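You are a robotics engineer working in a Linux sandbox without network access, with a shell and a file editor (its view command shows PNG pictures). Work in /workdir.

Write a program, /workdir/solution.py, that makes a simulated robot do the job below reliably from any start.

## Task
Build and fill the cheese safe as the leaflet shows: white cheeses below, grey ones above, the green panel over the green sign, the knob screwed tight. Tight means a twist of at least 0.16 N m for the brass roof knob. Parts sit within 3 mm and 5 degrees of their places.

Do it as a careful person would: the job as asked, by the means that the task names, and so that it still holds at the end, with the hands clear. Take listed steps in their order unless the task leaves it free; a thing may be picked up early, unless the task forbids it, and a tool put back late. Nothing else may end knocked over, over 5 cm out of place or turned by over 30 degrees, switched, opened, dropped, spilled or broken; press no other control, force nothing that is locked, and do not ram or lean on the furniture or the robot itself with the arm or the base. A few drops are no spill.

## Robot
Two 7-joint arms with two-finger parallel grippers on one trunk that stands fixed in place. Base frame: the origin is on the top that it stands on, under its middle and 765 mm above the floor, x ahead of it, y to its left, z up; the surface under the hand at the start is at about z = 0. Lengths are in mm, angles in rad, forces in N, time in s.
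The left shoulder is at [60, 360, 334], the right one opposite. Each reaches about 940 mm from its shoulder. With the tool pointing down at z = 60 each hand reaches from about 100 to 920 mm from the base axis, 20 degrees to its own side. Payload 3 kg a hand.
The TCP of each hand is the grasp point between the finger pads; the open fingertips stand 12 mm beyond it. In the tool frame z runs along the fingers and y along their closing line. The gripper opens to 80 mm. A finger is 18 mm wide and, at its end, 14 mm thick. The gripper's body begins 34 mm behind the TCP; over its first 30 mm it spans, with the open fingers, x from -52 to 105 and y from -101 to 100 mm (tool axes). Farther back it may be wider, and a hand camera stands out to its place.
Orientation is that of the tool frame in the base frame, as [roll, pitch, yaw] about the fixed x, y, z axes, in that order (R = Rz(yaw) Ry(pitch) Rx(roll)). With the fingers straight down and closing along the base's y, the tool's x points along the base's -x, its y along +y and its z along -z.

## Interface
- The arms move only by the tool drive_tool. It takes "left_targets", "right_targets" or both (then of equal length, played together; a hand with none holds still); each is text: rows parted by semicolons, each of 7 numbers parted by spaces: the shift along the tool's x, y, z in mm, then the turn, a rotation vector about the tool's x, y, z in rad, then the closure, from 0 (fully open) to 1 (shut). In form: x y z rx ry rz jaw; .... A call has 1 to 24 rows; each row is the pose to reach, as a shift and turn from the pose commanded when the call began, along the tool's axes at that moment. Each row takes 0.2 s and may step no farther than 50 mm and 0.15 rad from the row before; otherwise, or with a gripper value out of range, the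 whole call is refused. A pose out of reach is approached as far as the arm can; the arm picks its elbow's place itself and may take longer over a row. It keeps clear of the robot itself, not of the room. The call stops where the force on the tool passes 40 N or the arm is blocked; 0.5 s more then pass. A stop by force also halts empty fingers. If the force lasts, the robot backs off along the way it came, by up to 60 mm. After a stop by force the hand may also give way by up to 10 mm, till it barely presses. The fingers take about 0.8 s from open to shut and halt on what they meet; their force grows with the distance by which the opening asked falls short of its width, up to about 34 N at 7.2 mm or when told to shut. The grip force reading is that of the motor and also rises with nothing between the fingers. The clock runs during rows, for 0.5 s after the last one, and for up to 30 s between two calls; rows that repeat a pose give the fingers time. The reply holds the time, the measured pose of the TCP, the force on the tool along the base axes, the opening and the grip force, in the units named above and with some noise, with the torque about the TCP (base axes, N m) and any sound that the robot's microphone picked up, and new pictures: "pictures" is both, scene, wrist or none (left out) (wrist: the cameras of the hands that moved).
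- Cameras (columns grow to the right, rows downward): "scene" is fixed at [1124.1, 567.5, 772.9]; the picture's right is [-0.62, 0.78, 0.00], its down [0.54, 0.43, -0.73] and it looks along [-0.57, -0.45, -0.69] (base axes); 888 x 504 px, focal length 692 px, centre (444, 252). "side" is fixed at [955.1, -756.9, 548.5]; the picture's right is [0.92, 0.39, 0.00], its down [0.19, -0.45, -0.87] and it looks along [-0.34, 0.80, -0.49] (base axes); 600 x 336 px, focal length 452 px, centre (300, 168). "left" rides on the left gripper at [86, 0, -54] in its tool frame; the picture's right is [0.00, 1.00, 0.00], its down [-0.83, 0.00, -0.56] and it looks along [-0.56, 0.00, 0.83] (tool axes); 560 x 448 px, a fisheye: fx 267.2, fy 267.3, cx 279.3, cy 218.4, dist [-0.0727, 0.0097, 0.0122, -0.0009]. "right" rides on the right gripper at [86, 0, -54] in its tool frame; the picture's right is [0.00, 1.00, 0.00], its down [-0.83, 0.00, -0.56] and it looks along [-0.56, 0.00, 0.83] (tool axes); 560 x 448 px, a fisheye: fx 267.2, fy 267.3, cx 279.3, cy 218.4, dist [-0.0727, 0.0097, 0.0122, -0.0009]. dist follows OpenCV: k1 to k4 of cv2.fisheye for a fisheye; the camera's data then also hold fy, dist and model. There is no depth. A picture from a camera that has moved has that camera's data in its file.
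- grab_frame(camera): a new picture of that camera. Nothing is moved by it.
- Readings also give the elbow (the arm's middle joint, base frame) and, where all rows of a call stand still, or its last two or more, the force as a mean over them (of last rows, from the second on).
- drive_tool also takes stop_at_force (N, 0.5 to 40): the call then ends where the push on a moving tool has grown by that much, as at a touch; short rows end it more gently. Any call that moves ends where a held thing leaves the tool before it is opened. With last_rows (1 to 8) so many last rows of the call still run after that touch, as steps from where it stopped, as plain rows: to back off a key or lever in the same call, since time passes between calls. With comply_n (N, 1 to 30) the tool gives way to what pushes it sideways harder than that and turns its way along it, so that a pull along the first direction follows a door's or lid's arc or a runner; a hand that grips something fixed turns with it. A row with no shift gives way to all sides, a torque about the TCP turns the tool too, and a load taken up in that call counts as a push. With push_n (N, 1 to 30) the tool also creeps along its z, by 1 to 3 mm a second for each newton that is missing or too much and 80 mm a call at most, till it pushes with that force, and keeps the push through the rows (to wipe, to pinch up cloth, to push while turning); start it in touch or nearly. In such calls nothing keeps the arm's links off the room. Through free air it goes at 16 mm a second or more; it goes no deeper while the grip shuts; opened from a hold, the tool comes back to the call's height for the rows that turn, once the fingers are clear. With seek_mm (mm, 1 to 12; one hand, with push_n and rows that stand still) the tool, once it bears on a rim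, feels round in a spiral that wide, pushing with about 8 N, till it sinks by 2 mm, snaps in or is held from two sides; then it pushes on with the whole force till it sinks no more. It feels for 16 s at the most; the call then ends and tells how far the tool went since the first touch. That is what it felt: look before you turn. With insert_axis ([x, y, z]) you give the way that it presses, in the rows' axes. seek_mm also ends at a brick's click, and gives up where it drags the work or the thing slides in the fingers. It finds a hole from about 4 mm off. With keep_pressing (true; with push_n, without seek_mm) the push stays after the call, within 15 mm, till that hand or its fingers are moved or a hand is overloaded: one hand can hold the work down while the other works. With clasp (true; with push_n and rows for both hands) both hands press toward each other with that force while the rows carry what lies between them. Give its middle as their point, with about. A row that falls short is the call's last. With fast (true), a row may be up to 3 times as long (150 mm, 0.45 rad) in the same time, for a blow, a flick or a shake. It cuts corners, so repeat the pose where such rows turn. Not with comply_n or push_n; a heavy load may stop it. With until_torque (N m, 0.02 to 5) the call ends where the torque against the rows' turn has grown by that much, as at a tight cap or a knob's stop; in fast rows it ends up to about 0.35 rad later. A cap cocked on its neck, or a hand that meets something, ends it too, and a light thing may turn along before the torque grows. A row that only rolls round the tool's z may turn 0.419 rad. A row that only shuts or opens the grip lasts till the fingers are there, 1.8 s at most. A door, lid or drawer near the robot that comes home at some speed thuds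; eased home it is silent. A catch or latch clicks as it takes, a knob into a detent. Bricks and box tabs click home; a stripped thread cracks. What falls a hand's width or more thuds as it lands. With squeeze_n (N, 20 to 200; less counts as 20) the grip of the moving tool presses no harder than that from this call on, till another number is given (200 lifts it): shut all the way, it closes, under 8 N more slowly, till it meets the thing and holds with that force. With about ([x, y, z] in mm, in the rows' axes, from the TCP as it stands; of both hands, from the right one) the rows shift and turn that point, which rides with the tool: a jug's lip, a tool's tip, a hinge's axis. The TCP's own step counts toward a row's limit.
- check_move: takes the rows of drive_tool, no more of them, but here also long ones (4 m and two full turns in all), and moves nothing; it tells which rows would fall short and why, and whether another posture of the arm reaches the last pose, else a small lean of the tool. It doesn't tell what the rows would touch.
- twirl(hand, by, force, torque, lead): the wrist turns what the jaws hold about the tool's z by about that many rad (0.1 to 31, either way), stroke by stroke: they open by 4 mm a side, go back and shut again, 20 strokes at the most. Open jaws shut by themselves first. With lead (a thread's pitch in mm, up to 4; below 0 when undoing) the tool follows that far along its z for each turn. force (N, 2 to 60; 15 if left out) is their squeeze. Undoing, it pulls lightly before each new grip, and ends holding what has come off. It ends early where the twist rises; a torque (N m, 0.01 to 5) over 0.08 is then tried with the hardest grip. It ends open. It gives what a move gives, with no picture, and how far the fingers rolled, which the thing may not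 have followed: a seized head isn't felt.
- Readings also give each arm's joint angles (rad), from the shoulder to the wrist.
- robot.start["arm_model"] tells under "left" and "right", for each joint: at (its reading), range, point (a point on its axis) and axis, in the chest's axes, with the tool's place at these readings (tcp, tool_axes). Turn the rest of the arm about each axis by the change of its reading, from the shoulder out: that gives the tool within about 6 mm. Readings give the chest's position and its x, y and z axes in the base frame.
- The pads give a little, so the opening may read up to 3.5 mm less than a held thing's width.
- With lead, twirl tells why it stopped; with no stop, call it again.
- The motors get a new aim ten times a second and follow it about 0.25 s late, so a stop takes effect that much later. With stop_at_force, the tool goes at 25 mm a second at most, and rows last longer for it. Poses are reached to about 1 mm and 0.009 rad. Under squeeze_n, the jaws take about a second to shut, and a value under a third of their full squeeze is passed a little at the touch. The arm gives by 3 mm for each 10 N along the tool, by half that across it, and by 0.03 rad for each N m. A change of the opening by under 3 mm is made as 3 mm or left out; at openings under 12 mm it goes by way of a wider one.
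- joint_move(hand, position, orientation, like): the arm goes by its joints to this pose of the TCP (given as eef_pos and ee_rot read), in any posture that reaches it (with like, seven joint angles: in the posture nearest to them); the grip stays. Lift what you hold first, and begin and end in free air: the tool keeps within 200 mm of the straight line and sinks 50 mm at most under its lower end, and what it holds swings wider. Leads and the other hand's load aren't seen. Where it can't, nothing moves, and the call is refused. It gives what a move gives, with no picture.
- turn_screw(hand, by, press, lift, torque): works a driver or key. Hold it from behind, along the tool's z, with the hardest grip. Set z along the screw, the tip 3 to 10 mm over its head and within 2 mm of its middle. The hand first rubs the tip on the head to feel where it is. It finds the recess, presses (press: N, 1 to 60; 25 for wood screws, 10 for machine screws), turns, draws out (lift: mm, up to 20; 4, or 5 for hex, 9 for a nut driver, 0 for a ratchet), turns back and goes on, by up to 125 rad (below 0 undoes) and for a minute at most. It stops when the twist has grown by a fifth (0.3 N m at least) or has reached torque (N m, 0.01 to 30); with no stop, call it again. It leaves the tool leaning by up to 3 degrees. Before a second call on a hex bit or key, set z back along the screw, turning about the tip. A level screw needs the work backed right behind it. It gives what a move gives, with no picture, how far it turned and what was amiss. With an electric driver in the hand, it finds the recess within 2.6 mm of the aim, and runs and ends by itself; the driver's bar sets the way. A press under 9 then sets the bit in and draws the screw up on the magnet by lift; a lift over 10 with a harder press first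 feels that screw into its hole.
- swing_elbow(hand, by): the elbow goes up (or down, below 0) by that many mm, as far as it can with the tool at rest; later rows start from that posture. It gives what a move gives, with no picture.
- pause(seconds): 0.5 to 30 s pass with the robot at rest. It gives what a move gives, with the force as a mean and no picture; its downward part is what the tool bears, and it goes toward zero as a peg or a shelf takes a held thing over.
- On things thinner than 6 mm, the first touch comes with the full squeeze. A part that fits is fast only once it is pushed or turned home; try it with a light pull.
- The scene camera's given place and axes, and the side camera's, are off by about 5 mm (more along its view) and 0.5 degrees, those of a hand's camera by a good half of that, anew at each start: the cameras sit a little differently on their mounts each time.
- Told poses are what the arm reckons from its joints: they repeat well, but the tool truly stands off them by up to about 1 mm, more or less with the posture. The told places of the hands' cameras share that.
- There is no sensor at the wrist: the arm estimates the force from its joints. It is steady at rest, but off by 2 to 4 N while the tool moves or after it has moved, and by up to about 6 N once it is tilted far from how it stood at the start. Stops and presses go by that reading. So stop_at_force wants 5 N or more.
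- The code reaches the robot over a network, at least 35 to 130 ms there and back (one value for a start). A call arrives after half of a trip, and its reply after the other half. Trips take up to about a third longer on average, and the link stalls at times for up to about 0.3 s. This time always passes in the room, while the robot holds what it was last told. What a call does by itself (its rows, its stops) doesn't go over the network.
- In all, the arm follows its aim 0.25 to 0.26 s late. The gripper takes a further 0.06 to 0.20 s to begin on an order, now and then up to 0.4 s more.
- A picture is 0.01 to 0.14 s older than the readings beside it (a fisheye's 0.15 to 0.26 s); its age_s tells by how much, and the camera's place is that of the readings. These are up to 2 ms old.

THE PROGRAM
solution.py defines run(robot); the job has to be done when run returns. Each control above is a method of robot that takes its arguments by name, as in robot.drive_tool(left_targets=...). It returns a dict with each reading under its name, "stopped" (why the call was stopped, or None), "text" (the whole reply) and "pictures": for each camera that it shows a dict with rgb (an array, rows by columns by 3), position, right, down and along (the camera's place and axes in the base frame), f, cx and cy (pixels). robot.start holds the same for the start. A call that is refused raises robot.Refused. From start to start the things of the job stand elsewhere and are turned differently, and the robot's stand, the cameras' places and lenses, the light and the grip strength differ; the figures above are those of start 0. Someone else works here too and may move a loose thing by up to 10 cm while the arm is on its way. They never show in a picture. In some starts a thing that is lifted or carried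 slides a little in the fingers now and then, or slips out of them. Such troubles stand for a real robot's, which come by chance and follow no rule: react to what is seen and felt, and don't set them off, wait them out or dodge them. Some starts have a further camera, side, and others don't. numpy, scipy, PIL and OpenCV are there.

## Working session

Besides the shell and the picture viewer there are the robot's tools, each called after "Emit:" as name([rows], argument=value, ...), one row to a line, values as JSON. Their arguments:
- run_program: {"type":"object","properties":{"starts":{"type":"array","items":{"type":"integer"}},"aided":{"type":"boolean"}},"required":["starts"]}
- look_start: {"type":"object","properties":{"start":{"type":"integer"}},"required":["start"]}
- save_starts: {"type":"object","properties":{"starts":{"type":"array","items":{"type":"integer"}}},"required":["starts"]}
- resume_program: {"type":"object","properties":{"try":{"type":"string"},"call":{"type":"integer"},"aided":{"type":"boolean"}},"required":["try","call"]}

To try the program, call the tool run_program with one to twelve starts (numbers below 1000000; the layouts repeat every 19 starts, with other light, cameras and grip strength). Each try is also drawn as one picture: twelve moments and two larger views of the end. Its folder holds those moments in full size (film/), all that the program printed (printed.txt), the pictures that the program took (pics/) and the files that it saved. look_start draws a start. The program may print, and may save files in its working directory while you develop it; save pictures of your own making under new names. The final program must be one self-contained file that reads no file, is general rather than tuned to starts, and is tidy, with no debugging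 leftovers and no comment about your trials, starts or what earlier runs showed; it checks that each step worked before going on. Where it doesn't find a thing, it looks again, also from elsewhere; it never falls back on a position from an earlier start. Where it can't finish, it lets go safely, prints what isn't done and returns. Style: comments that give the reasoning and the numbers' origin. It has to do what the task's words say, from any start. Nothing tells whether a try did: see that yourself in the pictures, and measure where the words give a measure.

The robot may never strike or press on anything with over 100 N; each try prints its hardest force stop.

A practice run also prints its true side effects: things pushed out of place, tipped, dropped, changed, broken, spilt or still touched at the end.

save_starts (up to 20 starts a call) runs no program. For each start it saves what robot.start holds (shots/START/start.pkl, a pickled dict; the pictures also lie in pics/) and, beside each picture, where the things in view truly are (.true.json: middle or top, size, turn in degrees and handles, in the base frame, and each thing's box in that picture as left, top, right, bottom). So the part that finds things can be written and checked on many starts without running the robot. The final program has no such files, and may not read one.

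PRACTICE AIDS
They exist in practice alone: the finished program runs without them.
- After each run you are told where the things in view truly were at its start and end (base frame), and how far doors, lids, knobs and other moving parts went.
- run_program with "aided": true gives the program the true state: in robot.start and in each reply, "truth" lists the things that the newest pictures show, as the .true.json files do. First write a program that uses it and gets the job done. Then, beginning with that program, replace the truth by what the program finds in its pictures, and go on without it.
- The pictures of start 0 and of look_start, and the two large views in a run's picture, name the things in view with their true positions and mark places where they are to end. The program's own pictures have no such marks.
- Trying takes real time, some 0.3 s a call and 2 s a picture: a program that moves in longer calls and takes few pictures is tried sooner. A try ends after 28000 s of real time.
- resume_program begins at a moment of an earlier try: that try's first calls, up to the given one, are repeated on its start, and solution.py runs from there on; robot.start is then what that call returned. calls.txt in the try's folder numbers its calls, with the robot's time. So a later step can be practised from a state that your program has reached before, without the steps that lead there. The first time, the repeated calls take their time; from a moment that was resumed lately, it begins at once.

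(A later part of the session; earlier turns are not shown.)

```bash
cd /workdir; cat src/c_sight.py src/d_search.py
```

```text
# ---------------------------------------------------------------- pictures

class View:
    """One picture with its camera's pose and what stood in the way when it was taken."""

    def __init__(self, picture, name, pose):
        self.name, self.pose = name, pose
        self.focus = np.array([picture["f"], picture.get("fy", picture["f"])])
        self.centre = np.array([picture["cx"], picture["cy"]])
        self.dist = picture["dist"] if picture.get("model") == "fisheye" else None
        self.rgb = np.asarray(picture["rgb"], np.float32)
        # Brightness and two colour differences: wood on wood differs in any of them.
        mix = np.array([[0.3, 0.55, 0.15], [0.6, -0.6, 0.0], [0.2, 0.2, -0.4]], np.float32)
        self.image = cv2.GaussianBlur(self.rgb @ mix.T, (0, 0), 0.6)
        self.blockers, self.edgels = [], None

    @property
    def eye(self):
        return self.pose[:3, 3]

    def project(self, points):
        """Pixels of base-frame points, and which of them lie in the picture."""
        c = (points - self.eye) @ self.pose[:3, :3]
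        r = np.hypot(c[..., 0], c[..., 1]) + 1e-9
        angle = np.arctan2(r, c[..., 2])
        if self.dist is None:
            out = np.tan(np.minimum(angle, 1.4))
        else:
            out = angle * np.polyval(list(self.dist[::-1]) + [1.0], angle * angle)
        uv = self.centre + self.focus * c[..., :2] * (out / r)[..., None]
        size = np.array(self.rgb.shape[1::-1])
        # The fisheye's picture is a disc that ends a little beyond 1.08 rad.
        return uv, (angle < 1.06) & (uv > 5).all(-1) & (uv < size - 6).all(-1)

    def rays(self, uv):
        """Base-frame directions of pixels."""
        flat = (uv - self.centre) / self.focus
        out = np.linalg.norm(flat, axis=-1, keepdims=True) + 1e-9
        angle = np.arctan(out)
        if self.dist is not None:
            for _ in range(10):
                angle = out / np.polyval(list(self.dist[::-1]) + [1.0], np.minimum(angle * angle, 2))
        return np.concatenate([np.sin(angle) * flat / out, np.cos(angle)], -1) @ self.pose[:3, :3].T

    def sample(self, image, uv):
        uv = uv.astype(np.float32)
        flat = uv.reshape(len(uv), -1, 2)
        out = cv2.remap(image, flat, None, cv2.INTER_CUBIC, borderMode=cv2.BORDER_REPLICATE)
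        return out.reshape(uv.shape[:-1] + image.shape[2:])

    def clear(self, points, things=(), own=None):
        """Which points no hand and none of the things hides.

        Other things are taken a little too large, so that their outlines are not mistaken
        for the point's edge; the point's own thing too small, so that its skin counts as seen.
        """
        free = np.ones(len(points), bool)
        if not len(points):
            return free
        middle = points.mean(0)
        spread = np.linalg.norm(points - middle, axis=1).max()
        bodies = [(solids, T, 2.0) for solids, T in self.blockers]
        bodies += [(t.shape.solids, t.pose, -0.25 if t is own else 0.3) for t in things]
        for solids, T, grow in bodies:
            back = inv(T)
            local, eye, mid = carry(back, points), carry(back, self.eye), carry(back, middle)
            line = eye - mid
            for solid in solids:
                share = np.clip((solid.middle - mid) @ line / (line @ line), 0, 1)
                miss = np.linalg.norm(mid + share * line - solid.middle)
                if miss < solid.radius + spread + 3:
                    free &= ~solid.blocks(local, eye, grow)
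        return free


class Trace:
    """The edges that a picture shows near those of one thing, point by point."""

    def __init__(self, view, thing, things, reach):
        self.view, self.thing = view, thing
        shape = thing.shape
        local, tangents, weight = shape.edges_from(carry(inv(thing.pose), view.eye))
        points = carry(thing.pose, local)
        uv, keep = view.project(points)
        keep[keep] = view.clear(points[keep], things, thing)
        step = view.project(points + tangents @ thing.pose[:3, :3].T * 0.5)[0] - uv
        # An edge counts by its length in the picture: 3 px make a full measurement.
        length = np.linalg.norm(step, axis=1) * 2 * shape.gap
        keep &= length > 0.7
        self.local, self.uv = local[keep], uv[keep]
        self.weight = weight[keep] * np.minimum(length[keep] / 3, 1)
        along = unit(step[keep])
        self.normal = along[:, ::-1] * [1, -1]
        if not keep.any():
            return
        self.offsets = np.arange(-reach, reach + 0.1, 0.5)
        wide = np.array([-1, 0, 1]) * np.clip(length[keep] / 3, 0.6, 2.5)[:, None]
        grid = (self.uv[:, None, None] + self.offsets[None, :, None, None] * self.normal[:, None, None]
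                + wide[:, None, :, None] * along[:, None, None])
        profile = view.sample(view.image, grid).mean(2)
        slope = np.linalg.norm(profile[:, 2:] - profile[:, :-2], axis=2)
        before, here, after = slope[:, :-2], slope[:, 1:-1], slope[:, 2:]
        peak = (here > before) & (here >= after)
        self.places = self.offsets[2:-2] + 0.25 * (before - after) / np.minimum(
            before - 2 * here + after, -1e-6) * peak
        # Grain and noise make about 3 grey levels a pixel, true edges 6 and more. The halo
        # beside a sharpened edge is told from it by being much the weaker of the two.
        strongest = cv2.dilate(here, np.ones((1, 11), np.uint8))
        self.strength = peak * here ** 2 / (here ** 2 + 5.0 ** 2) * (here / (strongest + 1e-6)) ** 1.5

    def pull(self, sigma):
        """For each point: the way to its edge in px, the trust in it, and the point itself."""
        points = carry(self.thing.pose, self.local)
        uv = self.view.project(points)[0]
        way = self.places - ((uv - self.uv) * self.normal).sum(1)[:, None]
        like = self.strength * np.exp(-0.5 * (way / sigma) ** 2)
        total = like.sum(1)
        return (like * way).sum(1) / (total + 1e-9), total, points, uv

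    def gradient(self, points, uv):
        """Pixels across the edge for each mm that a point moves along the base's axes."""
        moved = self.view.project(points[None] + np.eye(3)[:, None] * 0.1)[0]
        return ((moved - uv) * self.normal).sum(2).T / 0.1


def support(views, thing, things):
    """The share of a thing's visible edges that the pictures confirm, and their amount."""
    found = amount = 0.0
    for view in views:
        trace = Trace(view, thing, things, 4)
        if len(trace.local):
            found += trace.pull(0.9)[1].clip(0, 1) @ trace.weight
            amount += trace.weight.sum()
    return found / (amount + 3), amount


def fit(views, slack, things, sigmas=(3, 2, 1.2, 0.8), mounts=None, riders=()):
    """Move things till their edges lie on the pictures' edges.

    slack: {thing: how far it may be off, in mm and rad along its own six axes}.
    riders: things that keep their seats on the first of these. mounts: {camera name: its
    mount's error}, which is then fitted too. Every edge point is drawn to the picture's
    edges within sigma pixels; sigma shrinks from round to round, so that a rough pose ends
    on the nearest true edges.
    """
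    names = sorted(mounts or ())
    items = list(slack) + names
    block = {item: slice(6 * k, 6 * k + 6) for k, item in enumerate(items)}
    stiff = 1 / np.concatenate(list(slack.values()) + [MOUNT_LEEWAY] * len(names)) ** 2
    moved = np.zeros(6 * len(items))

    def columns(T, about, points, gradient):
        return np.c_[gradient @ T[:3, :3], np.cross(points - about, gradient) @ T[:3, :3]]

    for sigma in sigmas:
        traces = [Trace(v, t, things, np.ceil(2.5 * sigma + 2)) for v in views for t in [*slack, *riders]]
        traces = [t for t in traces if len(t.local)]
        for _ in range(4):
            normal, right = np.diag(stiff), -stiff * moved
            for trace in traces:
                view, thing = trace.view, trace.thing if trace.thing in slack else items[0]
                way, total, points, uv = trace.pull(sigma)
                gradient = trace.gradient(points, uv)
                rows = np.zeros((len(way), len(moved)))
                rows[:, block[thing]] = columns(thing.pose, thing.pivot, points, gradient)
                if view.name in block:
                    rows[:, block[view.name]] = -columns(view.pose, view.eye, points, gradient)
                # Neighbouring points err alike, so each counts as less sure than it is.
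                weight = trace.weight * total / (total + 0.15) / max(sigma, 1.0) ** 2
                normal += rows.T @ (rows * weight[:, None])
                right += rows.T @ (way * weight)
            step = np.linalg.solve(normal, right)
            moved += step
            for thing in slack:
                s, pivot = step[block[thing]], thing.shape.pivot
                thing.pose = thing.pose @ shift(*(pivot + s[:3])) @ turn(*s[3:]) @ shift(*-pivot)
            for rider in riders:
                rider.pose = items[0].pose @ rider.seat
            for name in names:
                change = shift(*step[block[name]][:3]) @ turn(*step[block[name]][3:])
                mounts[name] = mounts[name] @ change
                for view in views:
                    if view.name == name:
                        view.pose = view.pose @ change


# ---------------------------------------------------------------- finding things

def edgels(view):
    """The picture's thin edges: where their rays meet a plane 1 mm under the camera, which
    way they would run if they were level (the same at every height), and how clear they are."""
    if view.edgels is None:
        dx, dy = (cv2.Scharr(view.image, cv2.CV_32F, *d) / 32 for d in ((1, 0), (0, 1)))
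        xx, xy, yy = (cv2.GaussianBlur((a * b).sum(2), (0, 0), 0.7) for a, b in ((dx, dx), (dx, dy), (dy, dy)))
        across = np.arctan2(2 * xy, xx - yy) / 2
        normal = np.stack([np.cos(across), np.sin(across)], -1)
        size = np.sqrt(np.hypot(xx - yy, 2 * xy))
        uv = np.stack(np.meshgrid(*map(np.arange, size.shape[::-1])), -1).astype(np.float32)
        ridge = (size > 2.5) & (size >= view.sample(size, uv + normal)) & (size >= view.sample(size, uv - normal))
        uv, along, size = uv[ridge], normal[ridge][:, ::-1] * [1, -1], size[ridge]
        first, second = view.rays(uv), view.rays(uv + along)
        down = np.maximum(first[:, 2], second[:, 2]) < -0.3
        first, second = (r[down, :2] / -r[down, 2:] for r in (first, second))
        way = np.arctan2(*(second - first).T[::-1])
        view.edgels = first, way, size[down] ** 2 / (size[down] ** 2 + 5.0 ** 2)
    return view.edgels


class Chart:
    """Maps of a piece of the table, one for each height and edge direction, from all views."""

    CELL, WAYS = 2.0, 12

    def __init__(self, views, low, high, things=()):
        self.views, self.things, self.low = views, things, np.array(low, float)
        self.size = tuple(((np.array(high) - low) / self.CELL).astype(int)[::-1])
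        self.levels = {}

    def level(self, z):
        if z not in self.levels:
            rows, columns = self.size
            total, weight = np.zeros((self.WAYS,) + self.size, np.float32), np.full(self.size, 0.05, np.float32)
            xs, ys = (self.low[k] + (np.arange(n // 5) + 0.5) * n / (n // 5) * self.CELL
                      for k, n in enumerate((columns, rows)))
            spots = at_height(np.stack(np.meshgrid(xs, ys), -1).reshape(-1, 2), z)
            for view in self.views:
                seen = view.project(spots)[1]
                seen[seen] = view.clear(spots[seen], self.things)
                if not seen.any() or view.eye[2] < z + 30:
                    continue
                # A near and steep view shows more than a far and flat one.
                far = np.linalg.norm(spots - view.eye, axis=1)
                worth = seen * np.minimum(1, 350 / far) ** 2 * ((view.eye[2] - z) / far) ** 2
                worth = cv2.resize(worth.reshape(len(ys), len(xs)).astype(np.float32), (columns, rows))
                total += worth * self.edge_maps(view, z)
                weight += worth
            self.levels[z] = total / weight
        return self.levels[z]

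    def edge_maps(self, view, z):
        flat, way, strength = edgels(view)
        column, row = np.round((view.eye[:2] + flat * (view.eye[2] - z) - self.low) / self.CELL).astype(int).T
        keep = (row >= 0) & (row < self.size[0]) & (column >= 0) & (column < self.size[1])
        maps = np.zeros((self.WAYS,) + self.size, np.float32)
        place = way[keep] / np.pi * self.WAYS
        for step in (-1, 0, 1):
            share = np.exp(-0.5 * ((np.round(place) + step - place) / 0.8) ** 2)
            np.maximum.at(maps, ((np.round(place).astype(int) + step) % self.WAYS, row[keep], column[keep]),
                          (share * strength[keep]).astype(np.float32))
        for plane in maps:
            plane[:] = cv2.GaussianBlur(cv2.dilate(plane, np.ones((3, 3), np.uint8)), (0, 0), 0.8)
            # Where there are edges everywhere, as on gauze or print, one more says little.
            plane -= 0.7 * cv2.blur(plane, (13, 13))
        return maps

    def candidates(self, shape, rest, floor, count):
        """The best poses (score, pose) of a shape that lies in the pose rest on this floor."""
        points, ways, weights = level_edges(shape, rest)
        turns = sum(np.allclose((rest @ T @ inv(rest))[:3, 2], UP, atol=1e-6) for T in shape.twins)
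        radius = np.linalg.norm(points[:, :2], axis=1).max()
        yaws = np.arange(0, 2 * np.pi / turns, min(5 / radius, 0.2)) if turns < 12 else [0.0]
        pad = int(radius / self.CELL) + 2
        heights = (np.round((points[:, 2] + floor) / 3) * 3).astype(int)
        maps = {z: np.pad(self.level(z), ((0, 0), (pad, pad), (pad, pad))) for z in set(heights)}
        rows, columns = self.size
        best, best_yaw = np.full(self.size, -1, np.float32), np.zeros(self.size)
        for yaw in yaws:
            cells = np.round(carry(turn(z=yaw), points)[:, :2] / self.CELL).astype(int) + pad
            planes = np.round((ways + yaw) / np.pi * self.WAYS).astype(int) % self.WAYS
            score = np.zeros(self.size, np.float32)
            for (u, v), z, plane, weight in zip(cells, heights, planes, weights):
                cv2.scaleAdd(maps[z][plane, v:v + rows, u:u + columns], weight, score, score)
            best_yaw[score > best] = yaw
            best = np.maximum(best, score)
        row, column = np.nonzero(best == cv2.dilate(best, np.ones((9, 9), np.uint8)))
        order = np.argsort(-best[row, column])[:count]
        return [(best[r, c], shift(*(self.low + self.CELL * np.array([c, r])), floor) @ turn(z=best_yaw[r, c]) @ rest)
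                for r, c in zip(row[order], column[order])]


def level_edges(shape, rest):
    """Up to 120 points on the level edges that show from most sides above."""
    local, tangents, weights = shape.edges_from(carry(inv(rest), 1000 * UP))
    points, tangents = carry(rest, local), tangents @ rest[:3, :3].T
    seen = np.zeros(len(points))
    for eye in carry(inv(rest), at_height(polygon(200, 6, phase=0.3), 500)):
        seen += ~np.any([solid.blocks(local, eye, -0.25) for solid in shape.solids], 0)
    keep = np.nonzero((seen >= 5) & (np.abs(tangents[:, 2]) < 0.05))[0]
    keep = keep[np.unique(np.linspace(0, len(keep) - 1, 120).astype(int))]
    return points[keep], np.arctan2(tangents[keep, 1], tangents[keep, 0]), weights[keep] / weights[keep].sum()


def best_views(views, thing, things, count=4):
    """The views that show most of a thing."""
    amounts = np.array([Trace(view, thing, things, 1).weight.sum() for view in views])
    return [views[k] for k in np.argsort(-amounts)[:count] if amounts[k] > 0.2 * amounts.max()]


def colour(views, thing, spots, things):
    """The logarithm of red, green and blue at these spots of a thing: the middle one of all."""
    points, found = carry(thing.pose, spots), []
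    for view in views:
        uv, seen = view.project(points)
        seen &= view.clear(points, things, thing)
        if seen.sum() > 2:
            found.append(np.log(view.sample(view.rgb, uv[seen]).clip(4)))
    return np.median(np.vstack(found), 0) if found else np.full(3, np.nan)
```

```bash
cd /workdir; cat src/e_arm.py src/f_scene.py
```

```text
# ---------------------------------------------------------------- the arms

class Trouble(Exception):
    """A step went otherwise than planned."""


class Arm:
    """One arm: its readings, the pose last commanded, and the ways to move it."""

    # From the arm model: the upper arm, the forearm and the angle of its crank, the way from
    # the wrist across to the last link, and from there down to the TCP.
    UPPER, LOWER, CRANK, WRIST, FLANGE = 326.6, 392.8, 0.21, 88.0, 207.0

    def __init__(self, robot, name):
        self.robot, self.name = robot, name
        start = robot.start
        model = start["arm_model"][name]
        self.shoulder = start["chest position"] + np.array(model["point"][1]) @ np.array(start["chest axes"])
        self.side = np.sign(self.shoulder[1])
        self.roll_range = np.array(model["range"][6]) * np.sign(np.dot(model["axis"][6], model["tool_axes"][2]))
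        self.held, self.in_hand = None, None
        self.note(start)
        self.aim, self.jaw = self.pose, max(0.0, 1 - self.opening / 80)
        self.mount = inv(self.pose) @ camera_pose(start["pictures"][name])

    def note(self, reply):
        self.pose = shift(*reply[self.name + "_eef_pos"])
        self.pose[:3, :3] = Rotation.from_euler("xyz", reply[self.name + "_ee_rot"]).as_matrix()
        self.opening = reply[self.name + "_opening"]
        self.force = np.array(reply[self.name + "_wrist_force"], float)
        self.reply = reply
        if self.held:
            self.held.pose = self.pose @ self.in_hand

    def posture(self, T):
        """The wrist, the forearm's way, and the way from wrist to last link, with the elbow up."""
        axis = T[:3, 2]
        flange = T[:3, 3] - self.FLANGE * axis
        forearm = (flange - self.shoulder) * [1, 1, 0]
        for _ in range(3):
            out = unit(forearm - axis * (forearm @ axis))
            wrist = flange - self.WRIST * out
            far, line = np.linalg.norm(wrist - self.shoulder), unit(wrist - self.shoulder)
            bend = np.arccos(min(1, (far ** 2 + self.LOWER ** 2 - self.UPPER ** 2) / (2 * far * self.LOWER)))
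            bend += self.CRANK
            forearm = np.cos(bend) * line + np.sin(bend) * unit(line * line[2] - UP)
        return wrist, forearm, out

    def roll(self, T):
        """The last joint's angle about the tool's z; it is 0 with the camera on the wrist's side."""
        back, middle = -self.posture(T)[2], self.roll_range.mean()
        return middle + wrap(np.arctan2(np.cross(back, T[:3, 0]) @ T[:3, 2], back @ T[:3, 0]) - middle)

    def strain(self, T):
        """0 for an easy pose; 1 where the arm is stretched or folded, or its wrist at an end."""
        wrist, forearm, out = self.posture(T)
        far = np.linalg.norm(wrist - self.shoulder)
        spare = np.ptp(self.roll_range) / 2 - abs(self.roll(T) - self.roll_range.mean())
        spare -= 0.12 + 0.2 * tilt_of(T @ turn(x=np.pi))
        return max(0.0, (far - 640) / 68, (300 - far) / 70, 1 - spare / 0.4, (0.4 - forearm @ out) / 0.3)

    def legs(self, A, B):
        """Poses from A to B that turn the way round which the last joint allows."""
        first, last = self.roll(A), self.roll(B)
        count = int(abs(last - first) / 1.2) + 1
        poses = [A]
        for share in np.arange(1, count) / count:
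            axis = unit((1 - share) * A[:3, 2] + share * B[:3, 2])
            T = shift(*((1 - share) * A[:3, 3] + share * B[:3, 3]))
            T[:3, 2] = axis
            back = -self.posture(T)[2]
            T[:3, 0], T[:3, 1] = back, np.cross(axis, back)
            poses.append(T @ turn(z=(1 - share) * first + share * last))
        return poses + [B]

    def line(self, A, B, step=45.0, swing=0.13):
        """Poses on the way from A to B, at most step mm and swing rad apart."""
        poses, legs = [], self.legs(A, B)
        for P, Q in zip(legs, legs[1:]):
            far, angle = apart(P, Q)
            count = int(max(far / step, angle / swing)) + 1
            poses += [between(P, Q, (k + 1) / count) for k in range(count)]
        return poses

    def drive(self, poses, **options):
        """One call. Returns why it stopped, or None."""
        back = inv(self.aim)
        rows = [np.r_[(back @ T)[:3, 3], rotvec(back @ T), self.jaw] for T in poses]
        text = "; ".join(" ".join("%.4f" % value for value in row) for row in rows)
        reply = self.robot.drive_tool(**{self.name + "_targets": text}, **options)
        self.note(reply)
        far, angle = apart(self.pose, poses[-1])
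        if reply["stopped"]: log('      stop:', reply["stopped"][:150], 'short', delta(poses[-1], self.pose), 'F', self.force, 'T', reply[self.name + '_wrist_torque'], reply.get('sound', ''))  #D
        # After a stop, or a call that steers by itself, the robot's aim is where the tool is.
        lost = reply["stopped"] or "push_n" in options or "comply_n" in options or far > 4 or angle > 0.03
        self.aim = self.pose if lost else poses[-1]
        return reply["stopped"]

    def follow(self, poses, look=False, **options):
        """Any number of poses, in calls that each turn by less than half a turn."""
        for k in range(0, len(poses), 22):
            if look and k + 22 >= len(poses):
                options["pictures"] = "wrist"
            stopped = self.drive(poses[k:k + 22], **options)
            if stopped:
                return stopped
        return None

    def move(self, *goals, step=45.0, look=False):
        """Through free air; each goal is repeated, so that no corner is cut.

        With look, it returns the view from the last one. The arm follows 0.25 s late and the
        picture is as much older again, so two more rows stand still.
        """
        poses = []
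        for A, B in zip((self.aim,) + goals, goals):
            poses += self.line(A, B, step) + [B]
        stopped = self.follow(poses + [goals[-1]] * 2 * look, look)
        far, angle = apart(self.pose, goals[-1])
        if stopped or far > 6 or angle > 0.05:
            raise Trouble("the %s arm did not arrive (%s)" % (self.name, stopped or "out of reach"))
        return self.view() if look else None

    def swing(self):
        """The angle by which the elbow has strayed from its highest place."""
        line = unit(self.posture(self.pose)[0] - self.shoulder)
        elbow = self.reply[self.name + "_elbow"] - self.shoulder
        return np.arccos(np.clip(unit(np.cross(line, elbow)) @ unit(np.cross(line, UP)), -1, 1))

    def raise_elbow(self):
        """Clearances are reckoned with the elbow up, but a leaning tool draws it aside."""
        if self.swing() > 0.25:
            was = self.swing(), self.reply['clock'], self.pose  #D
            self.note(self.robot.swing_elbow(hand=self.name, by=300))
            log('      elbow %.2f -> %.2f in %.1f s' % (was[0], self.swing(), self.reply['clock'] - was[1]), delta(was[2], self.pose), 'aim', delta(self.aim, self.pose), self.reply['stopped'], np.round(self.reply[self.name + '_joint angles'], 1))  #D

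    def feel(self, goal, force, step=5.0):
        """Go slowly toward the goal; True if a touch ended it."""
        return bool(self.follow(self.line(self.aim, goal, step), stop_at_force=force))

    def grip(self, opening, **options):
        self.jaw = float(np.clip(1 - opening / 80, 0, 1))
        return self.drive([self.aim], **options)

    def settle(self, goal, tip, within):
        """Bring the point tip (tool axes) to where the goal puts it, sideways within so many mm.

        The joints stick: a step under 1 mm does nothing. So the tool backs off and creeps in
        again, each time aiming beside the goal by what it missed the time before.
        """
        bias = np.zeros(3)
        for _ in range(5):
            aim = shift(*bias) @ goal
            away = unit(self.shoulder * [1, 1, 0] - goal[:3, 3] * [1, 1, 0])
            away = 4 * (away + np.cross(UP, away) + 1.4 * UP)
            creep = [shift(*away * share) @ aim for share in (1, 0.6, 0.3, 0.15, 0, 0)]
            if self.follow(self.line(self.aim, creep[0], 20) + creep):
                raise Trouble("the %s hand met something" % self.name)
            miss = carry(goal, tip) - carry(self.pose, tip)
            if np.hypot(*miss[:2]) < within:
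                break
            bias += 0.7 * miss

    def look(self):
        self.drive([self.aim] * 2, pictures="wrist")
        return self.view()

    def view(self):
        view = View(self.reply["pictures"][self.name], self.name, self.pose @ self.mount)
        view.tool = self.pose
        view.blockers = [(HAND[:2], self.pose)] + [(FINGER, self.pose @ T) for T in finger_poses(self.opening)]
        return view


def camera_pose(picture):
    T = shift(*picture["position"])
    T[:3, :3] = Rotation.from_matrix(np.array([picture[k] for k in ("right", "down", "along")]).T).as_matrix()
    return T


# ---------------------------------------------------------------- what stands where

AREA = (170.0, -520.0), (800.0, 540.0)      # the piece of the table that the hands can serve
FLAT = leeway(5, 0.02, 1e-4, 0.05)
LOOSE = leeway(5, 3, 0.08, 0.1)
DISC = at_height(np.vstack([polygon(7, 6), polygon(14, 12)]), 0)


def redness(log_rgb):
    return log_rgb[..., 0] - log_rgb[..., 2]


def greenness(log_rgb):
    return log_rgb[..., 1] - log_rgb[..., 0]


def skin_of(solids, gap):
    return np.vstack([solid.skin(gap) for solid in solids])


HAND_SKIN, FINGER_SKIN = skin_of(HAND, 8), skin_of(FINGER, 4)
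BALL = unit(box(-1, 1, -1, 1, -1, 1).skin(0.3))


def gap_to(points, things):
    """The least distance from the points to the things and the table; 40 stands for far."""
    gap = min(40.0, points[:, 2].min())
    for thing in things:
        local = carry(inv(thing.pose), points)
        low, high = thing.shape.bounds
        local = local[((local > low - gap) & (local < high + gap)).all(1)] if gap > 0 else local[:0]
        if len(local):
            gap = min([gap] + [solid.distance(local).min() for solid in thing.shape.solids])
    return gap


def hand_points(arm, T, opening):
    """Points on the fingers, the hand, the last link and the wrist, with the tool at T."""
    parts = [carry(T @ F, FINGER_SKIN) for F in finger_poses(opening)] + [carry(T, HAND_SKIN)]
    # The last link is 45 mm in radius with a bulge to 92 mm.
    parts += [carry(T, BALL * [92, 92, 45] - [0, 0, 150]), carry(T, BALL * 60 - [0, 0, arm.FLANGE + 25])]
    # The forearm comes to the wrist from its left. The radii include 12 mm for the elbow's swing.
    wrist, forearm, out = arm.posture(T)
    left = np.cross(out, T[:3, 2])
    for back, aside, radius in ((0, 0, 68), (0, 82, 64), (95, 80, 55), (185, 40, 65), (270, 0, 72)):
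        parts.append(wrist - back * forearm + aside * left + radius * BALL)
    return np.vstack(parts)


class Scene:
    """The things on the table, as the pictures last showed them."""

    def __init__(self):
        self.things, self.base, self.wood = [], None, None

    def parts(self, shape):
        return [t for t in self.things if t.shape is shape]

    def built(self):
        return [t for t in self.things if t.seat is not None]

    def put_base(self, pose):
        self.base.pose = pose
        for part in self.built():
            part.pose = pose @ part.seat

    def refine_safe(self, views, slack, sigmas=(3, 2, 1.2, 0.8)):
        """Fit the base together with all that is built on it; returns the share confirmed."""
        self.put_base(shift(*self.base.pose[:2, 3]) @ turn(z=yaw_of(self.base.pose)))
        fit(views, {self.base: slack}, self.things, sigmas, riders=self.built())
        shares = np.array([support(views, t, self.things) for t in [self.base] + self.built()])
        return shares[:, 0] @ shares[:, 1] / (shares[:, 1].sum() + 3)

    def refine(self, views, thing, slack, sigmas=(3, 2, 1.2, 0.8)):
        """Fit one thing; returns the share of its edges that the pictures then confirm."""
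        things = [t for t in self.things if t is not thing] + [thing]
        views = best_views(views, thing, things)
        if thing.shape is CHEESE:
            slack = slack * [1, 1, 1, 1, 1, 1e-3]       # its spin does not show
        if views:
            fit(views, {thing: slack}, things, sigmas)
        return support(views, thing, things)[0] if views else 0.0

    def level(self, thing):
        """Set a thing flat on the table or a tray if its fit is that near to it."""
        low = carry(thing.pose, thing.shape.skin)[:, 2]
        up = thing.pose[2, :3]
        axis = np.eye(3)[np.argmax(np.abs(up))] * np.sign(up[np.argmax(np.abs(up))])
        flat = nudged(thing.pose, np.r_[0, 0, 0, np.cross(thing.pose[:3, :3] @ axis, UP)], thing.pivot)
        flat_low = carry(flat, thing.shape.skin)[:, 2]
        floor = min((0, TRAY_TOP), key=lambda z: abs(z - flat_low.min()))
        thing.flat = np.abs(low - flat_low).max() < 2.0 and abs(floor - flat_low.min()) < 2.2
        if thing.flat:
            thing.pose = shift(z=floor - flat_low.min()) @ flat

    def plausible(self, views, thing):
        """Round wooden things have a cheese's outline, but a cheese has next to no colour."""
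        if thing.shape is not CHEESE:
            return True
        faces = np.vstack([DISC + [0, 0, z] for z in (0, 22)])
        return redness(colour(views, thing, faces, self.things + [thing])) < redness(self.wood) - 0.15

    def find(self, chart, shape, count=1, rests=(np.eye(4),), floors=(0, TRAY_TOP), slack=LOOSE):
        """Add the things of this shape that the chart shows best; there may be fewer than count."""
        poses = [c for rest in rests for floor in floors for c in chart.candidates(shape, rest, floor, count + 4)]
        poses.sort(key=lambda c: -c[0])
        known, rated = self.parts(shape), []
        fresh = [c for c in poses if all(np.linalg.norm(carry(c[1], shape.pivot) - t.pivot) > 15 for t in known)]
        for score, pose in fresh[:2 * count + 6]:
            thing = Thing(shape, pose)
            share = self.refine(chart.views, thing, slack)
            if share > 0.45 and self.plausible(chart.views, thing):
                rated.append((share + score, thing))
        found = []
        for rating, thing in sorted(rated, key=lambda c: -c[0]):
            if len(found) < count and not self.overlaps(thing):
                thing.rating = rating  #D
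                self.level(thing)
                self.things.append(thing)
                found.append(thing)
        return found

    def find_in_rack(self, views):
        """Posts and panels are sought first in the rack's holders."""
        for rack in self.parts(RACK):
            for x in (-120, -40, 40, 120):
                for shape, place in ((POST, shift(x, 0, TRAY_TOP)), (PANEL, shift(x, 104, TRAY_TOP) @ turn(z=np.pi / 2))):
                    self.things.append(Thing(shape, rack.pose @ place))
        for thing in self.parts(POST) + self.parts(PANEL):
            thing.rating = self.refine(views, thing, leeway(3, 0.02, 0.02, 0.05))
            self.level(thing)
            if thing.rating < 0.5:
                self.things.remove(thing)

    def overlaps(self, thing):
        """Whether a thing would share its room with a known one."""
        inner = carry(thing.pose, thing.shape.skin) + 4 * UP
        others = [t for t in self.things if t is not thing and t.shape is not RACK]
        return gap_to(inner, others) < -2.5 or any(
            t.shape is thing.shape and np.linalg.norm(t.pivot - thing.pivot) < 15 for t in others)

    def find_leaflet(self, views):
        """The leaflet is paler than the table: seek the pose with the most of that along its rim."""
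        rim = [(y, 0, 0, 1) for y in np.linspace(-190, 190, 14)]
        rim += [(212 * s, z, -s, 0) for s in (-1, 1) for z in np.linspace(20, 280, 10)]
        rim = np.array(rim)
        tints = [cv2.GaussianBlur(redness(np.log(v.rgb.clip(4))), (0, 0), 2) for v in views]

        def contrast(poses, inset):
            spots = [carry(LEAFLET_LEAN, np.c_[0 * rim[:, 0], rim[:, :2] + s * inset * rim[:, 2:]]) for s in (1, -1)]
            points = np.array([carry(T, np.vstack(spots)) for T in poses])
            total = 0.0
            for view, tint in zip(views, tints):
                uv, seen = view.project(points)
                inside, outside = np.split(view.sample(tint, uv), 2, axis=1)
                seen = np.logical_and(*np.split(seen & (uv[..., 1] < view.centre[1] + 60), 2, axis=1))
                total = total + (seen * (outside - inside).clip(-0.5, 0.5)).sum(1)
            return total

        best = np.array([self.base.pose[0, 3] - 190, 20.0, 0.0])
        for reach, count, inset in (((150, 180, 0.5), 13, 18), ((25, 30, 0.1), 9, 7)):
            grid = np.array(list(itertools.product(*(np.linspace(b - r, b + r, count) for b, r in zip(best, reach)))))
            best = grid[np.argmax(contrast([shift(x, y) @ turn(z=a) for x, y, a in grid], inset))]
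        leaflet = Thing(LEAFLET, shift(*best[:2]) @ turn(z=best[2]))
        if self.refine(views, leaflet, leeway(6, 0.02, 1e-4, 0.03)) > 0.3:
            self.things.append(leaflet)

    def face_sign(self, views):
        """Turn the base's model so that its -y side is the one with the green sign."""
        patch = np.array([[x, -85.6, BASE_TOP] for x in np.linspace(-30, 30, 9)])
        front, back = (greenness(colour(views, self.base, patch * [1, s, 1], self.things)) for s in (1, -1))
        if back > front:
            self.base.pose = self.base.pose @ turn(z=np.pi)
        return abs(front - back) > 0.15

    def sort_colours(self, views):
        """The two brighter cheeses are the white ones, and the greenest panel is the green one."""
        def brightness(cheese):
            return colour(views, cheese, np.vstack([DISC, DISC + [0, 0, 22]]), self.things).mean()

        def green(panel):
            rails = [[x, y, z] for x in np.linspace(-55, 55, 9) for y, z in ((-3, 87), (3, 87), (0, 94))]
            return greenness(colour(views, panel, np.array(rails), self.things))

        for k, cheese in enumerate(sorted(self.parts(CHEESE), key=brightness)):
            cheese.name = "grey cheese" if k < 2 else "white cheese"
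        for k, panel in enumerate(sorted(self.parts(PANEL), key=green)):
            panel.name = "plain panel" if k < 3 else "green panel"
```

```bash
cd /workdir; cat src/g_job.py; cat dev/guard.py dev/t_dev.py dev/build.py
```

```text
# ---------------------------------------------------------------- the job

class Step:
    """One part's place. seat: in the base's axes; entry: how far above it the part first
    meets its guide; play: how far beside the middle it still goes in."""

    def __init__(self, name, seat, entry, play):
        self.name, self.seat, self.entry, self.play, self.part = name, seat, entry, play, None


def leaflet_steps():
    """The leaflet's pictures 2 to 10; its first one is the base, which lies ready."""
    dish, shelf = BASE_TOP - RECESS_DEPTH, BASE_TOP - SLOT_DEPTH
    roof = BASE_TOP + PANEL_HEIGHT - LIP_DEPTH
    rings = (-RING_PLACE, RING_PLACE)
    steps = [Step("dish", shift(z=dish), RECESS_DEPTH, 0.6)]
    steps += [Step("white cheese", shift(x, 0, dish + DISH_PLATE), 4, 2.0) for x in rings]
    steps += [Step("shelf", shift(z=shelf), SLOT_DEPTH, 0.5)]
    steps += [Step("grey cheese", shift(x, 0, shelf + SHELF_PLATE), 4, 2.0) for x in rings]
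    steps += [Step("post", shift(x, y, BASE_TOP - SOCKET_DEPTH), SOCKET_DEPTH, 0.3)
              for x, y in rectangle(2 * POST_PLACE, 2 * POST_PLACE)]
    steps += [Step("plain panel" if k < 4 else "green panel", turn(z=k * np.pi / 2) @ shift(0, -POST_PLACE, BASE_TOP),
                   PANEL_HEIGHT, 0.5) for k in (1, 2, 3, 4)]
    steps += [Step("roof", shift(z=roof), LIP_DEPTH, 0.9)]
    return steps + [Step("knob", shift(z=roof + BLOCK_TOP), STUD_TOP - BLOCK_TOP, 0.6)]


class Grasp:
    """A way to take a part: the tool's pose in the part's axes, and the opening to come with."""

    def __init__(self, arm, part, hold, width, opening):
        self.arm, self.part, self.hold, self.width, self.opening = arm, part, hold, width, opening

    def pose(self, above=0.0):
        """The tool's pose, or that so far back on the way in, which runs along the pads."""
        T = self.part.pose @ self.hold
        return shift(*above * unit(UP - T[:3, 1] * T[2, 1])) @ T


class Job:
    def __init__(self, robot):
        self.scene, self.steps = Scene(), leaflet_steps()
        self.left, self.right = Arm(robot, "left"), Arm(robot, "right")
        self.arms = self.left, self.right

    # ------------------------------------------------------------ getting about

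    def other(self, arm):
        return self.right if arm is self.left else self.left

    def room(self, arm, T, opening):
        """The gap between the hand at T, with what it holds, and everything else."""
        things = [t for t in self.scene.things if t is not arm.held]
        points = hand_points(arm, T, opening)
        if arm.held:
            points = np.vstack([points, carry(T @ arm.in_hand, arm.held.shape.skin)])
        return gap_to(points, things + [Thing(ARM, self.other(arm).pose)])

    def travel(self, arm, goal, look=False):
        """Up, across and down, no higher than is needed to pass everything by 14 mm."""
        start, opening = arm.aim, max(arm.opening, 80 * (1 - arm.jaw))
        ends = min(self.room(arm, start, opening), self.room(arm, goal, opening))

        def raised(T, height):
            T = shift(z=max(0, height - T[2, 3])) @ T
            inward = unit((arm.shoulder - T[:3, 3]) * [1, 1, 0])
            # High up the arm reaches less far.
            return min((shift(*inward * d) @ T for d in range(0, 81, 20)), key=lambda P: max(arm.strain(P), 0.9))

        def free(A, B, gap):
            return all(self.room(arm, T, opening) > gap for T in arm.line(A, B, 15, 0.1))

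        for height in np.arange(min(start[2, 3], goal[2, 3]), 420, 15):
            A, B = (raised(T, height) if T[2, 3] < height else T for T in (start, goal))
            if free(A, B, 14) and free(start, A, min(ends, 3) - 1) and free(B, goal, min(ends, 3) - 1):
                stops = [T for T in (A, B) if T is not start and T is not goal]
                pace = 32 if arm.held else 45
                if B is not goal:
                    arm.move(*stops, step=pace)
                    arm.raise_elbow()
                    return arm.move(goal, step=pace, look=look)
                arm.move(*stops, goal, step=pace)
                arm.raise_elbow()
                return arm.look() if look else None
        raise Trouble("there is no free way for the %s hand" % arm.name)

    def park(self, arm, wide=False):
        """Over its own side of the table, or wide of it where the other hand works there."""
        rest = (shift(300, arm.side * 680, 330) if wide else shift(430, arm.side * 420, 300)) @ hand_down()
        if apart(arm.aim, rest)[0] > 5:
            self.travel(arm, rest)

    def view_from(self, arm, eye, yaw=0.0, pitch=0.35):
        """The tool's pose that puts its camera at eye."""
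        T = hand_down(yaw, pitch)
        return shift(*(np.array(eye, float) - T[:3, :3] @ arm.mount[:3, 3])) @ T

    # ------------------------------------------------------------ finding the kit

    def overview(self):
        """Steep pictures of the whole table, from well above the leaflet's top edge."""
        views = []
        for arm, eyes in ((self.right, ((560, -20, 380, 0), (400, -60, 400, 0), (430, -280, 350, 0), (600, -280, 350, 0))),
                          (self.left, ((600, 340, 370, 0), (380, 380, 380, 0), (500, 170, 370, 1.5)))):
            for *eye, yaw in eyes:
                views.append(self.travel(arm, self.view_from(arm, eye, yaw), look=True))
        return views

    def calibrate(self, views):
        """Each hand looks at the base from three sides; only the true mounts make these agree."""
        base = self.scene.base
        for arm in self.arms:
            self.park(self.other(arm))
            for yaw in -arm.side * np.array([0, 0.5, 1]) * np.pi:
                eye = base.pivot + turn(z=yaw)[:3, :3] @ [-110, 0, 200]
                pose = self.view_from(arm, eye, yaw, 0)
                if arm.strain(pose) < 1:
                    views.append(self.travel(arm, pose, look=True))
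        errors = {arm.name: np.eye(4) for arm in self.arms}
        fit(views, {base: FLAT}, self.scene.things, (6, 4, 3, 2, 1.2, 0.8), mounts=errors)
        for arm in self.arms:
            arm.mount = arm.mount @ errors[arm.name]
            log('mount', arm.name, errors[arm.name][:3, 3], np.degrees(rotvec(errors[arm.name])), [round(support([v], base, self.scene.things)[0], 2) for v in views if v.name == arm.name])  #D

    def survey(self):
        scene, views = self.scene, self.overview()
        found = scene.find(Chart(views, *AREA), BASE, floors=(0,), slack=FLAT)
        if not found:
            raise Trouble("the base was not found")
        scene.base = found[0]
        scene.find_leaflet(views)
        self.calibrate(views)
        scene.wood = colour(views, scene.base, np.vstack([DISC + [x, 0, BASE_TOP] for x in (-75, 75)]), scene.things)
        if not scene.face_sign(views):
            raise Trouble("the green sign was not found")
        chart = Chart(views, *AREA, things=scene.parts(LEAFLET))
        scene.find(chart, RACK, floors=(0,), slack=FLAT)
        scene.find_in_rack(views)
        for shape, count in KIT:
            if len(scene.parts(shape)) < count:
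                scene.find(chart, shape, count - len(scene.parts(shape)))
        scene.sort_colours(views)
        for t in scene.things: log('  ', t.name, show(t.pose), '%.2f' % getattr(t, 'rating', 0))  #D

    # ------------------------------------------------------------ choosing a grasp

    def effort(self, arm, poses, opening, part, least=1.5):
        """What speaks against these poses of the hand, or infinity."""
        strain = max(arm.strain(T) for T in poses)
        if strain >= 1:
            return np.inf
        gap, things = 40, [t for t in self.scene.things if t is not part]
        for T in poses:
            gap = min(gap, gap_to(hand_points(arm, T, opening), things))
            if gap < least:
                return np.inf
        return 8 * strain ** 2 + 0.12 * max(0, 7 - gap) ** 2

    def set_downs(self, arm, step, part, hold, width, least=1.5):
        """The seats, among those that look alike, where this hold suits: (effort, seat)."""
        options = []
        for twin in part.shape.twins:
            T = self.scene.base.pose @ step.seat @ twin @ hold
            if T[2, 2] < -0.4:
                poses = [shift(z=z) @ T for z in (0, 15, step.entry + 30)]
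                options.append((self.effort(arm, poses, width + 10, part, least), step.seat @ twin))
        return options

    def plan(self, step, parts):
        """The easiest grasp of any of these parts that also suits the step's place."""
        ways = []
        for part, arm in itertools.product(parts, self.arms):
            for (kind, (hold, width, cost)), twin in itertools.product(enumerate(part.shape.grasps), part.shape.twins):
                for spare, extra in ((16, 0), (9, 4)):
                    grasp = Grasp(arm, part, twin @ hold, width, width + spare)
                    T = grasp.pose()
                    if T[2, 2] < -0.4 and arm.strain(T) < 1:
                        ease = cost + extra + 6 * tilt_of(T @ turn(x=np.pi)) + 0.4 * abs(arm.roll(T) - 0.6 * arm.side)
                        ways.append((ease + 4 * (arm.side * (part.pivot[1] - self.scene.base.pivot[1]) < 0), kind, grasp))
        best, least, ends = None, np.inf, {}
        for ease, kind, grasp in sorted(ways, key=lambda way: way[0]):
            arm, part = grasp.arm, grasp.part
            if ease < least and (arm, kind) not in ends:
                ends[arm, kind] = min([np.inf] + [c for c, _ in self.set_downs(arm, step, part, grasp.hold, grasp.width)])
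            if ease < least and ease + ends[arm, kind] < least:
                poses = [grasp.pose(z) for z in (0, 15, 35, 60, 90)]
                total = ease + ends[arm, kind] + self.effort(arm, poses, grasp.opening, part)
                if total < least:
                    best, least = grasp, total
        log('plan', step.name, best and (best.arm.name, show(best.part.pose), 'hand', show(best.pose() @ inv(hand_down())), 'roll %.2f' % best.arm.roll(best.pose()), 'open', best.opening), 'cost %.1f' % least)  #D
        return best

    # ------------------------------------------------------------ taking a part

    def pick(self, grasp):
        arm, part, scene = grasp.arm, grasp.part, self.scene
        self.park(self.other(arm), wide=arm.side * part.pivot[1] < -120)
        arm.jaw = 1 - grasp.opening / 80
        # The lower look is taken with the fingertips 12 mm over the part's top.
        low = carry(part.pose, part.shape.skin)[:, 2].max() - grasp.pose()[2, 3] + 24
        views = [self.travel(arm, grasp.pose(low + 55), look=True)]
        old = part.pose  #D
        share = scene.refine(views, part, leeway(3, 0.02, 1e-4 if part.flat else 0.02, 0.05), (4, 3, 2, 1.2, 0.8))
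        log('  look1 %.2f' % share, delta(old, part.pose)); old = part.pose  #D
        if share < 0.3:
            raise Trouble("the %s is not where it was" % part.name)
        views.append(arm.move(grasp.pose(low), step=25, look=True))
        share = scene.refine(views, part, FLAT if part.flat else LOOSE)
        log('  look2 %.2f' % share, delta(old, part.pose), show(part.pose))  #D
        if share < 0.3:
            raise Trouble("the %s is not where it was" % part.name)
        arm.settle(grasp.pose(low - 4), np.zeros(3), 0.6)
        if arm.feel(shift(*(grasp.pose()[:3, 3] - grasp.pose(low - 4)[:3, 3])) @ arm.aim, 7, step=10):
            raise Trouble("the fingers met something beside the %s" % part.name)
        # Cheese is held with the softest grip there is.
        arm.grip(0, squeeze_n=20 if part.shape is CHEESE else 200)
        log('  grip', arm.opening, arm.force, 'off', delta(grasp.pose(), arm.pose), 'elbow', arm.reply[arm.name + '_elbow'], 'j7 %.2f' % arm.reply[arm.name + '_joint angles'][6])  #D
        if not grasp.width - 4 < arm.opening < grasp.width + 2:
            raise Trouble("the fingers did not close on the %s" % part.name)
        arm.held, arm.in_hand, arm.width = part, inv(arm.pose) @ part.pose, arm.opening
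        arm.move(shift(*(grasp.pose(25)[:3, 3] - grasp.pose()[:3, 3])) @ arm.aim, step=6)

    # ------------------------------------------------------------ setting it in

    def see_held(self, arm, view):
        """Fit the held part. One picture tells its height worse than the grasp did."""
        part = arm.held
        old = part.pose  #D
        self.scene.refine([view], part, leeway(3, 3, 0.05, 0.05), (6, 4, 2, 1.2, 0.8)); free = part.pose; part.pose = old  #D
        share = self.scene.refine([view], part, leeway(2, 0.03, 0.02, 0.03), (6, 4, 2, 1.2, 0.8))
        log('  held %.2f' % share, delta(old, part.pose), 'free', delta(old, free))  #D
        arm.in_hand = inv(arm.pose) @ part.pose
        if share < 0.2:
            raise Trouble("the %s is not in the hand as it was" % part.name)

    def see_safe(self, view):
        old = self.scene.base.pose  #D
        share = self.scene.refine_safe([view], leeway(3, 0.3, 0.002, 0.02))
        log('  safe %.2f' % share, delta(old, self.scene.base.pose), 'z %.2f tilt %.2f' % (self.scene.base.pose[2, 3], np.degrees(tilt_of(self.scene.base.pose))))  #D
        if share < 0.2:
            raise Trouble("the safe is not where it was")

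    def place(self, arm, step):
        part, scene = arm.held, self.scene
        hold = inv(arm.in_hand)
        options = self.set_downs(arm, step, part, hold, arm.width, least=-1)
        effort, seat = min(options, key=lambda o: o[0] + 0.3 * abs(arm.roll(scene.base.pose @ o[1] @ hold) - arm.roll(arm.aim)))
        if effort == np.inf:
            raise Trouble("the %s cannot be set in as it is held" % part.name)

        def over(height):
            return shift(z=step.entry + height) @ scene.base.pose @ seat @ inv(arm.in_hand)

        def tip():
            return carry(arm.in_hand @ inv(seat) @ step.seat, np.zeros(3))

        first = over(36 if part.shape is CHEESE else 20)
        if part.shape is ROOF:
            first = first @ shift(x=-35)
        view = self.travel(arm, first, look=True)
        self.see_held(arm, view)
        self.see_safe(view)
        if step.play < 1 and part.shape is not ROOF:
            view = arm.move(over(3), step=10, look=True)
            self.see_held(arm, view)
            self.see_safe(view)
        for attempt in range(3):
            arm.settle(over(2.5), tip(), step.play / 2.5)
            log('  settled', delta(scene.base.pose @ seat, part.pose))  #D
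            if self.insert(arm, step):
                break
            view = arm.look()
            self.see_held(arm, view)
            self.see_safe(view)
            log('  blocked at', delta(scene.base.pose @ seat, part.pose))  #D
            arm.move(over(2.5), step=5)
        else:
            raise Trouble("the %s does not go in" % part.name)
        if part.shape is KNOB:
            self.screw(arm)
        arm.grip(arm.width + 12)
        arm.held, part.seat, step.part = None, seat, part
        part.pose = scene.base.pose @ seat
        self.check(arm.move(shift(z=8) @ arm.aim, shift(z=45) @ arm.aim, step=15, look=True), step)

    def height(self, arm, step):
        """How far the held part is above its seat."""
        return arm.held.pivot[2] - carry(self.scene.base.pose @ step.seat, arm.held.shape.pivot)[2]

    def insert(self, arm, step):
        """Lower the part. Stops act 0.25 s late, so it creeps where it may touch."""
        legs = [(step.entry - 3, 1), (3, 4), (-4, 1)]
        if arm.held.shape is CHEESE:
            legs = [(0.3, 2)]
        for height, pace in legs:
            way = self.height(arm, step) - height
            if way > 0:
                touched = arm.feel(shift(z=-way) @ arm.aim, 7, pace)
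                log('    to %.1f: h %.1f' % (height, self.height(arm, step)), touched, arm.force, delta(self.scene.base.pose @ step.seat, arm.held.pose)[:22])  #D
                if touched or self.height(arm, step) > height + 2:
                    break
        return self.height(arm, step) < min(2.5, step.entry - 2) or arm.held.shape is KNOB

    def screw(self, arm):
        reply = arm.robot.twirl(hand=arm.name, by=20, force=20, torque=0.2, lead=1.0)
        arm.note(reply)
        arm.aim = arm.pose
        log(reply['text'][:500], arm.pose[:3, 3], arm.force)  #D

    def check(self, view, step):
        part = step.part
        self.see_safe(view)
        seen = Thing(part.shape, part.pose)
        self.scene.things.remove(part)
        share = self.scene.refine([view], seen, leeway(3, 3, 0.05, 0.05))
        self.scene.things.append(part)
        log('  check %.2f' % share, delta(part.pose, seen.pose))  #D

    def do(self, step):
        parts = [t for t in self.scene.things if t.name == step.name and t.seat is None]
        grasp = self.plan(step, parts)
        if not grasp:
            raise Trouble("no %s can be reached" % step.name)
        self.pick(grasp)
        self.place(grasp.arm, step)


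KIT = (ROOF, 1), (SHELF, 1), (DISH, 1), (KNOB, 1), (POST, 4), (PANEL, 4), (CHEESE, 4)


import pickle, time, os
np.set_printoptions(precision=2, suppress=True, linewidth=170)
class Budget(BaseException): pass
class Guard:
    """dev only: call budget + log"""
    def __init__(s,robot,limit): s._r=robot; s._n=0; s._limit=limit; s.start=robot.start; s.Refused=robot.Refused; s.shots=[]; s.t0=time.time(); s.last=robot.start
    def __getattr__(s,k):
        f=getattr(s._r,k)
        def g(**kw):
            s._n+=1
            if s._n>s._limit: raise Budget()
            r=f(**kw); s.last=r
            for c,p in (r.get('pictures') or {}).items(): s.shots.append(dict(n=s._n,cam=c,pic=p,read={a:b for a,b in r.items() if a!='pictures'}))
            return r
        return g
import json
G=None
def log(*a): print(*a,flush=True)
def show(T): return '%s yaw %.1f tilt %.1f'%(T[:3,3].round(1),np.degrees(yaw_of(T)),np.degrees(tilt_of(T)))
def delta(A,B): return '%s %s'%((B[:3,3]-A[:3,3]).round(2),np.degrees(rotvec(B@inv(A))).round(2))
SHAPES={s.name:s for s in (BASE,DISH,SHELF,CHEESE,POST,PANEL,ROOF,KNOB,RACK,LEAFLET)}
def state(job):
    T=job.scene.things
    return dict(things=[(t.shape.name,t.name,t.pose,t.seat) for t in T],wood=job.scene.wood,done=[T.index(s.part) if s.part in T else None for s in job.steps],
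                mounts={a.name:a.mount for a in job.arms},arms={a.name:(a.aim,a.jaw) for a in job.arms},n=G._n)
def restore(job,st):
    for sh,name,pose,seat in st['things']:
        t=Thing(SHAPES[sh],pose); t.name=name; t.seat=seat; job.scene.things.append(t)
        if seat is None and t.shape is not LEAFLET: job.scene.level(t)
    job.scene.base=job.scene.parts(BASE)[0]; job.scene.wood=st['wood']
    for s,k in zip(job.steps,st['done']): s.part=None if k is None else job.scene.things[k]
    for a in job.arms: a.mount=st['mounts'][a.name]; a.aim,a.jaw=st['arms'][a.name]
def run(robot):
    global G
    cfg=json.load(open('/workdir/tmp/cfg.json'))
    G=Guard(robot,cfg.get('budget',900)); states={}
    start=robot.start
    if cfg.get('resume'):
        D=pickle.load(open('/workdir/runs/%s/shots.pkl'%cfg['resume'][0],'rb')); start=D['start']
        G.start={**start,**{k:v for k,v in robot.start.items() if k!='pictures'}}
    job=Job(G); frames=[]
    look=Arm.view
    def spy(arm):
        v=look(arm); G.shots[-1]['state']=state(job); return v
    Arm.view=spy
    try:
        if cfg.get('resume'): G._n=cfg['resume'][1]; restore(job,D['states'][G._n])
        else: job.survey()
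        for k,step in enumerate(job.steps[:cfg.get('steps',99)]):
            if step.part: continue
            states[G._n]=state(job)
            log('=== step',k,step.name,'call',G._n,'t %.0f real %.0f'%(G.last['clock'],time.time()-G.t0))
            job.do(step)
        for a in job.arms: job.park(a)
    except (Trouble,Budget) as e: log('TROUBLE',repr(e),'call',G._n)
    finally:
        pickle.dump(dict(shots=G.shots,start=start,states=states,mounts={a.name:a.mount for a in job.arms}),open('shots.pkl','wb'))
        print('real %.0f'%(time.time()-G.t0)); print('.\n'*1)
"""build.py [tail files...]: src/*.py (+ dev tails) -> solution.py"""
import sys,glob
s=''.join(open(f).read() for f in sorted(glob.glob('/workdir/src/*.py')))
for t in sys.argv[1:]: s+=open('/workdir/dev/'+t).read()+'\n'
open('/workdir/solution.py','w').write(s.rstrip()+'\n')
compile(s,'solution.py','exec'); print(len(s.splitlines()),'lines')
```

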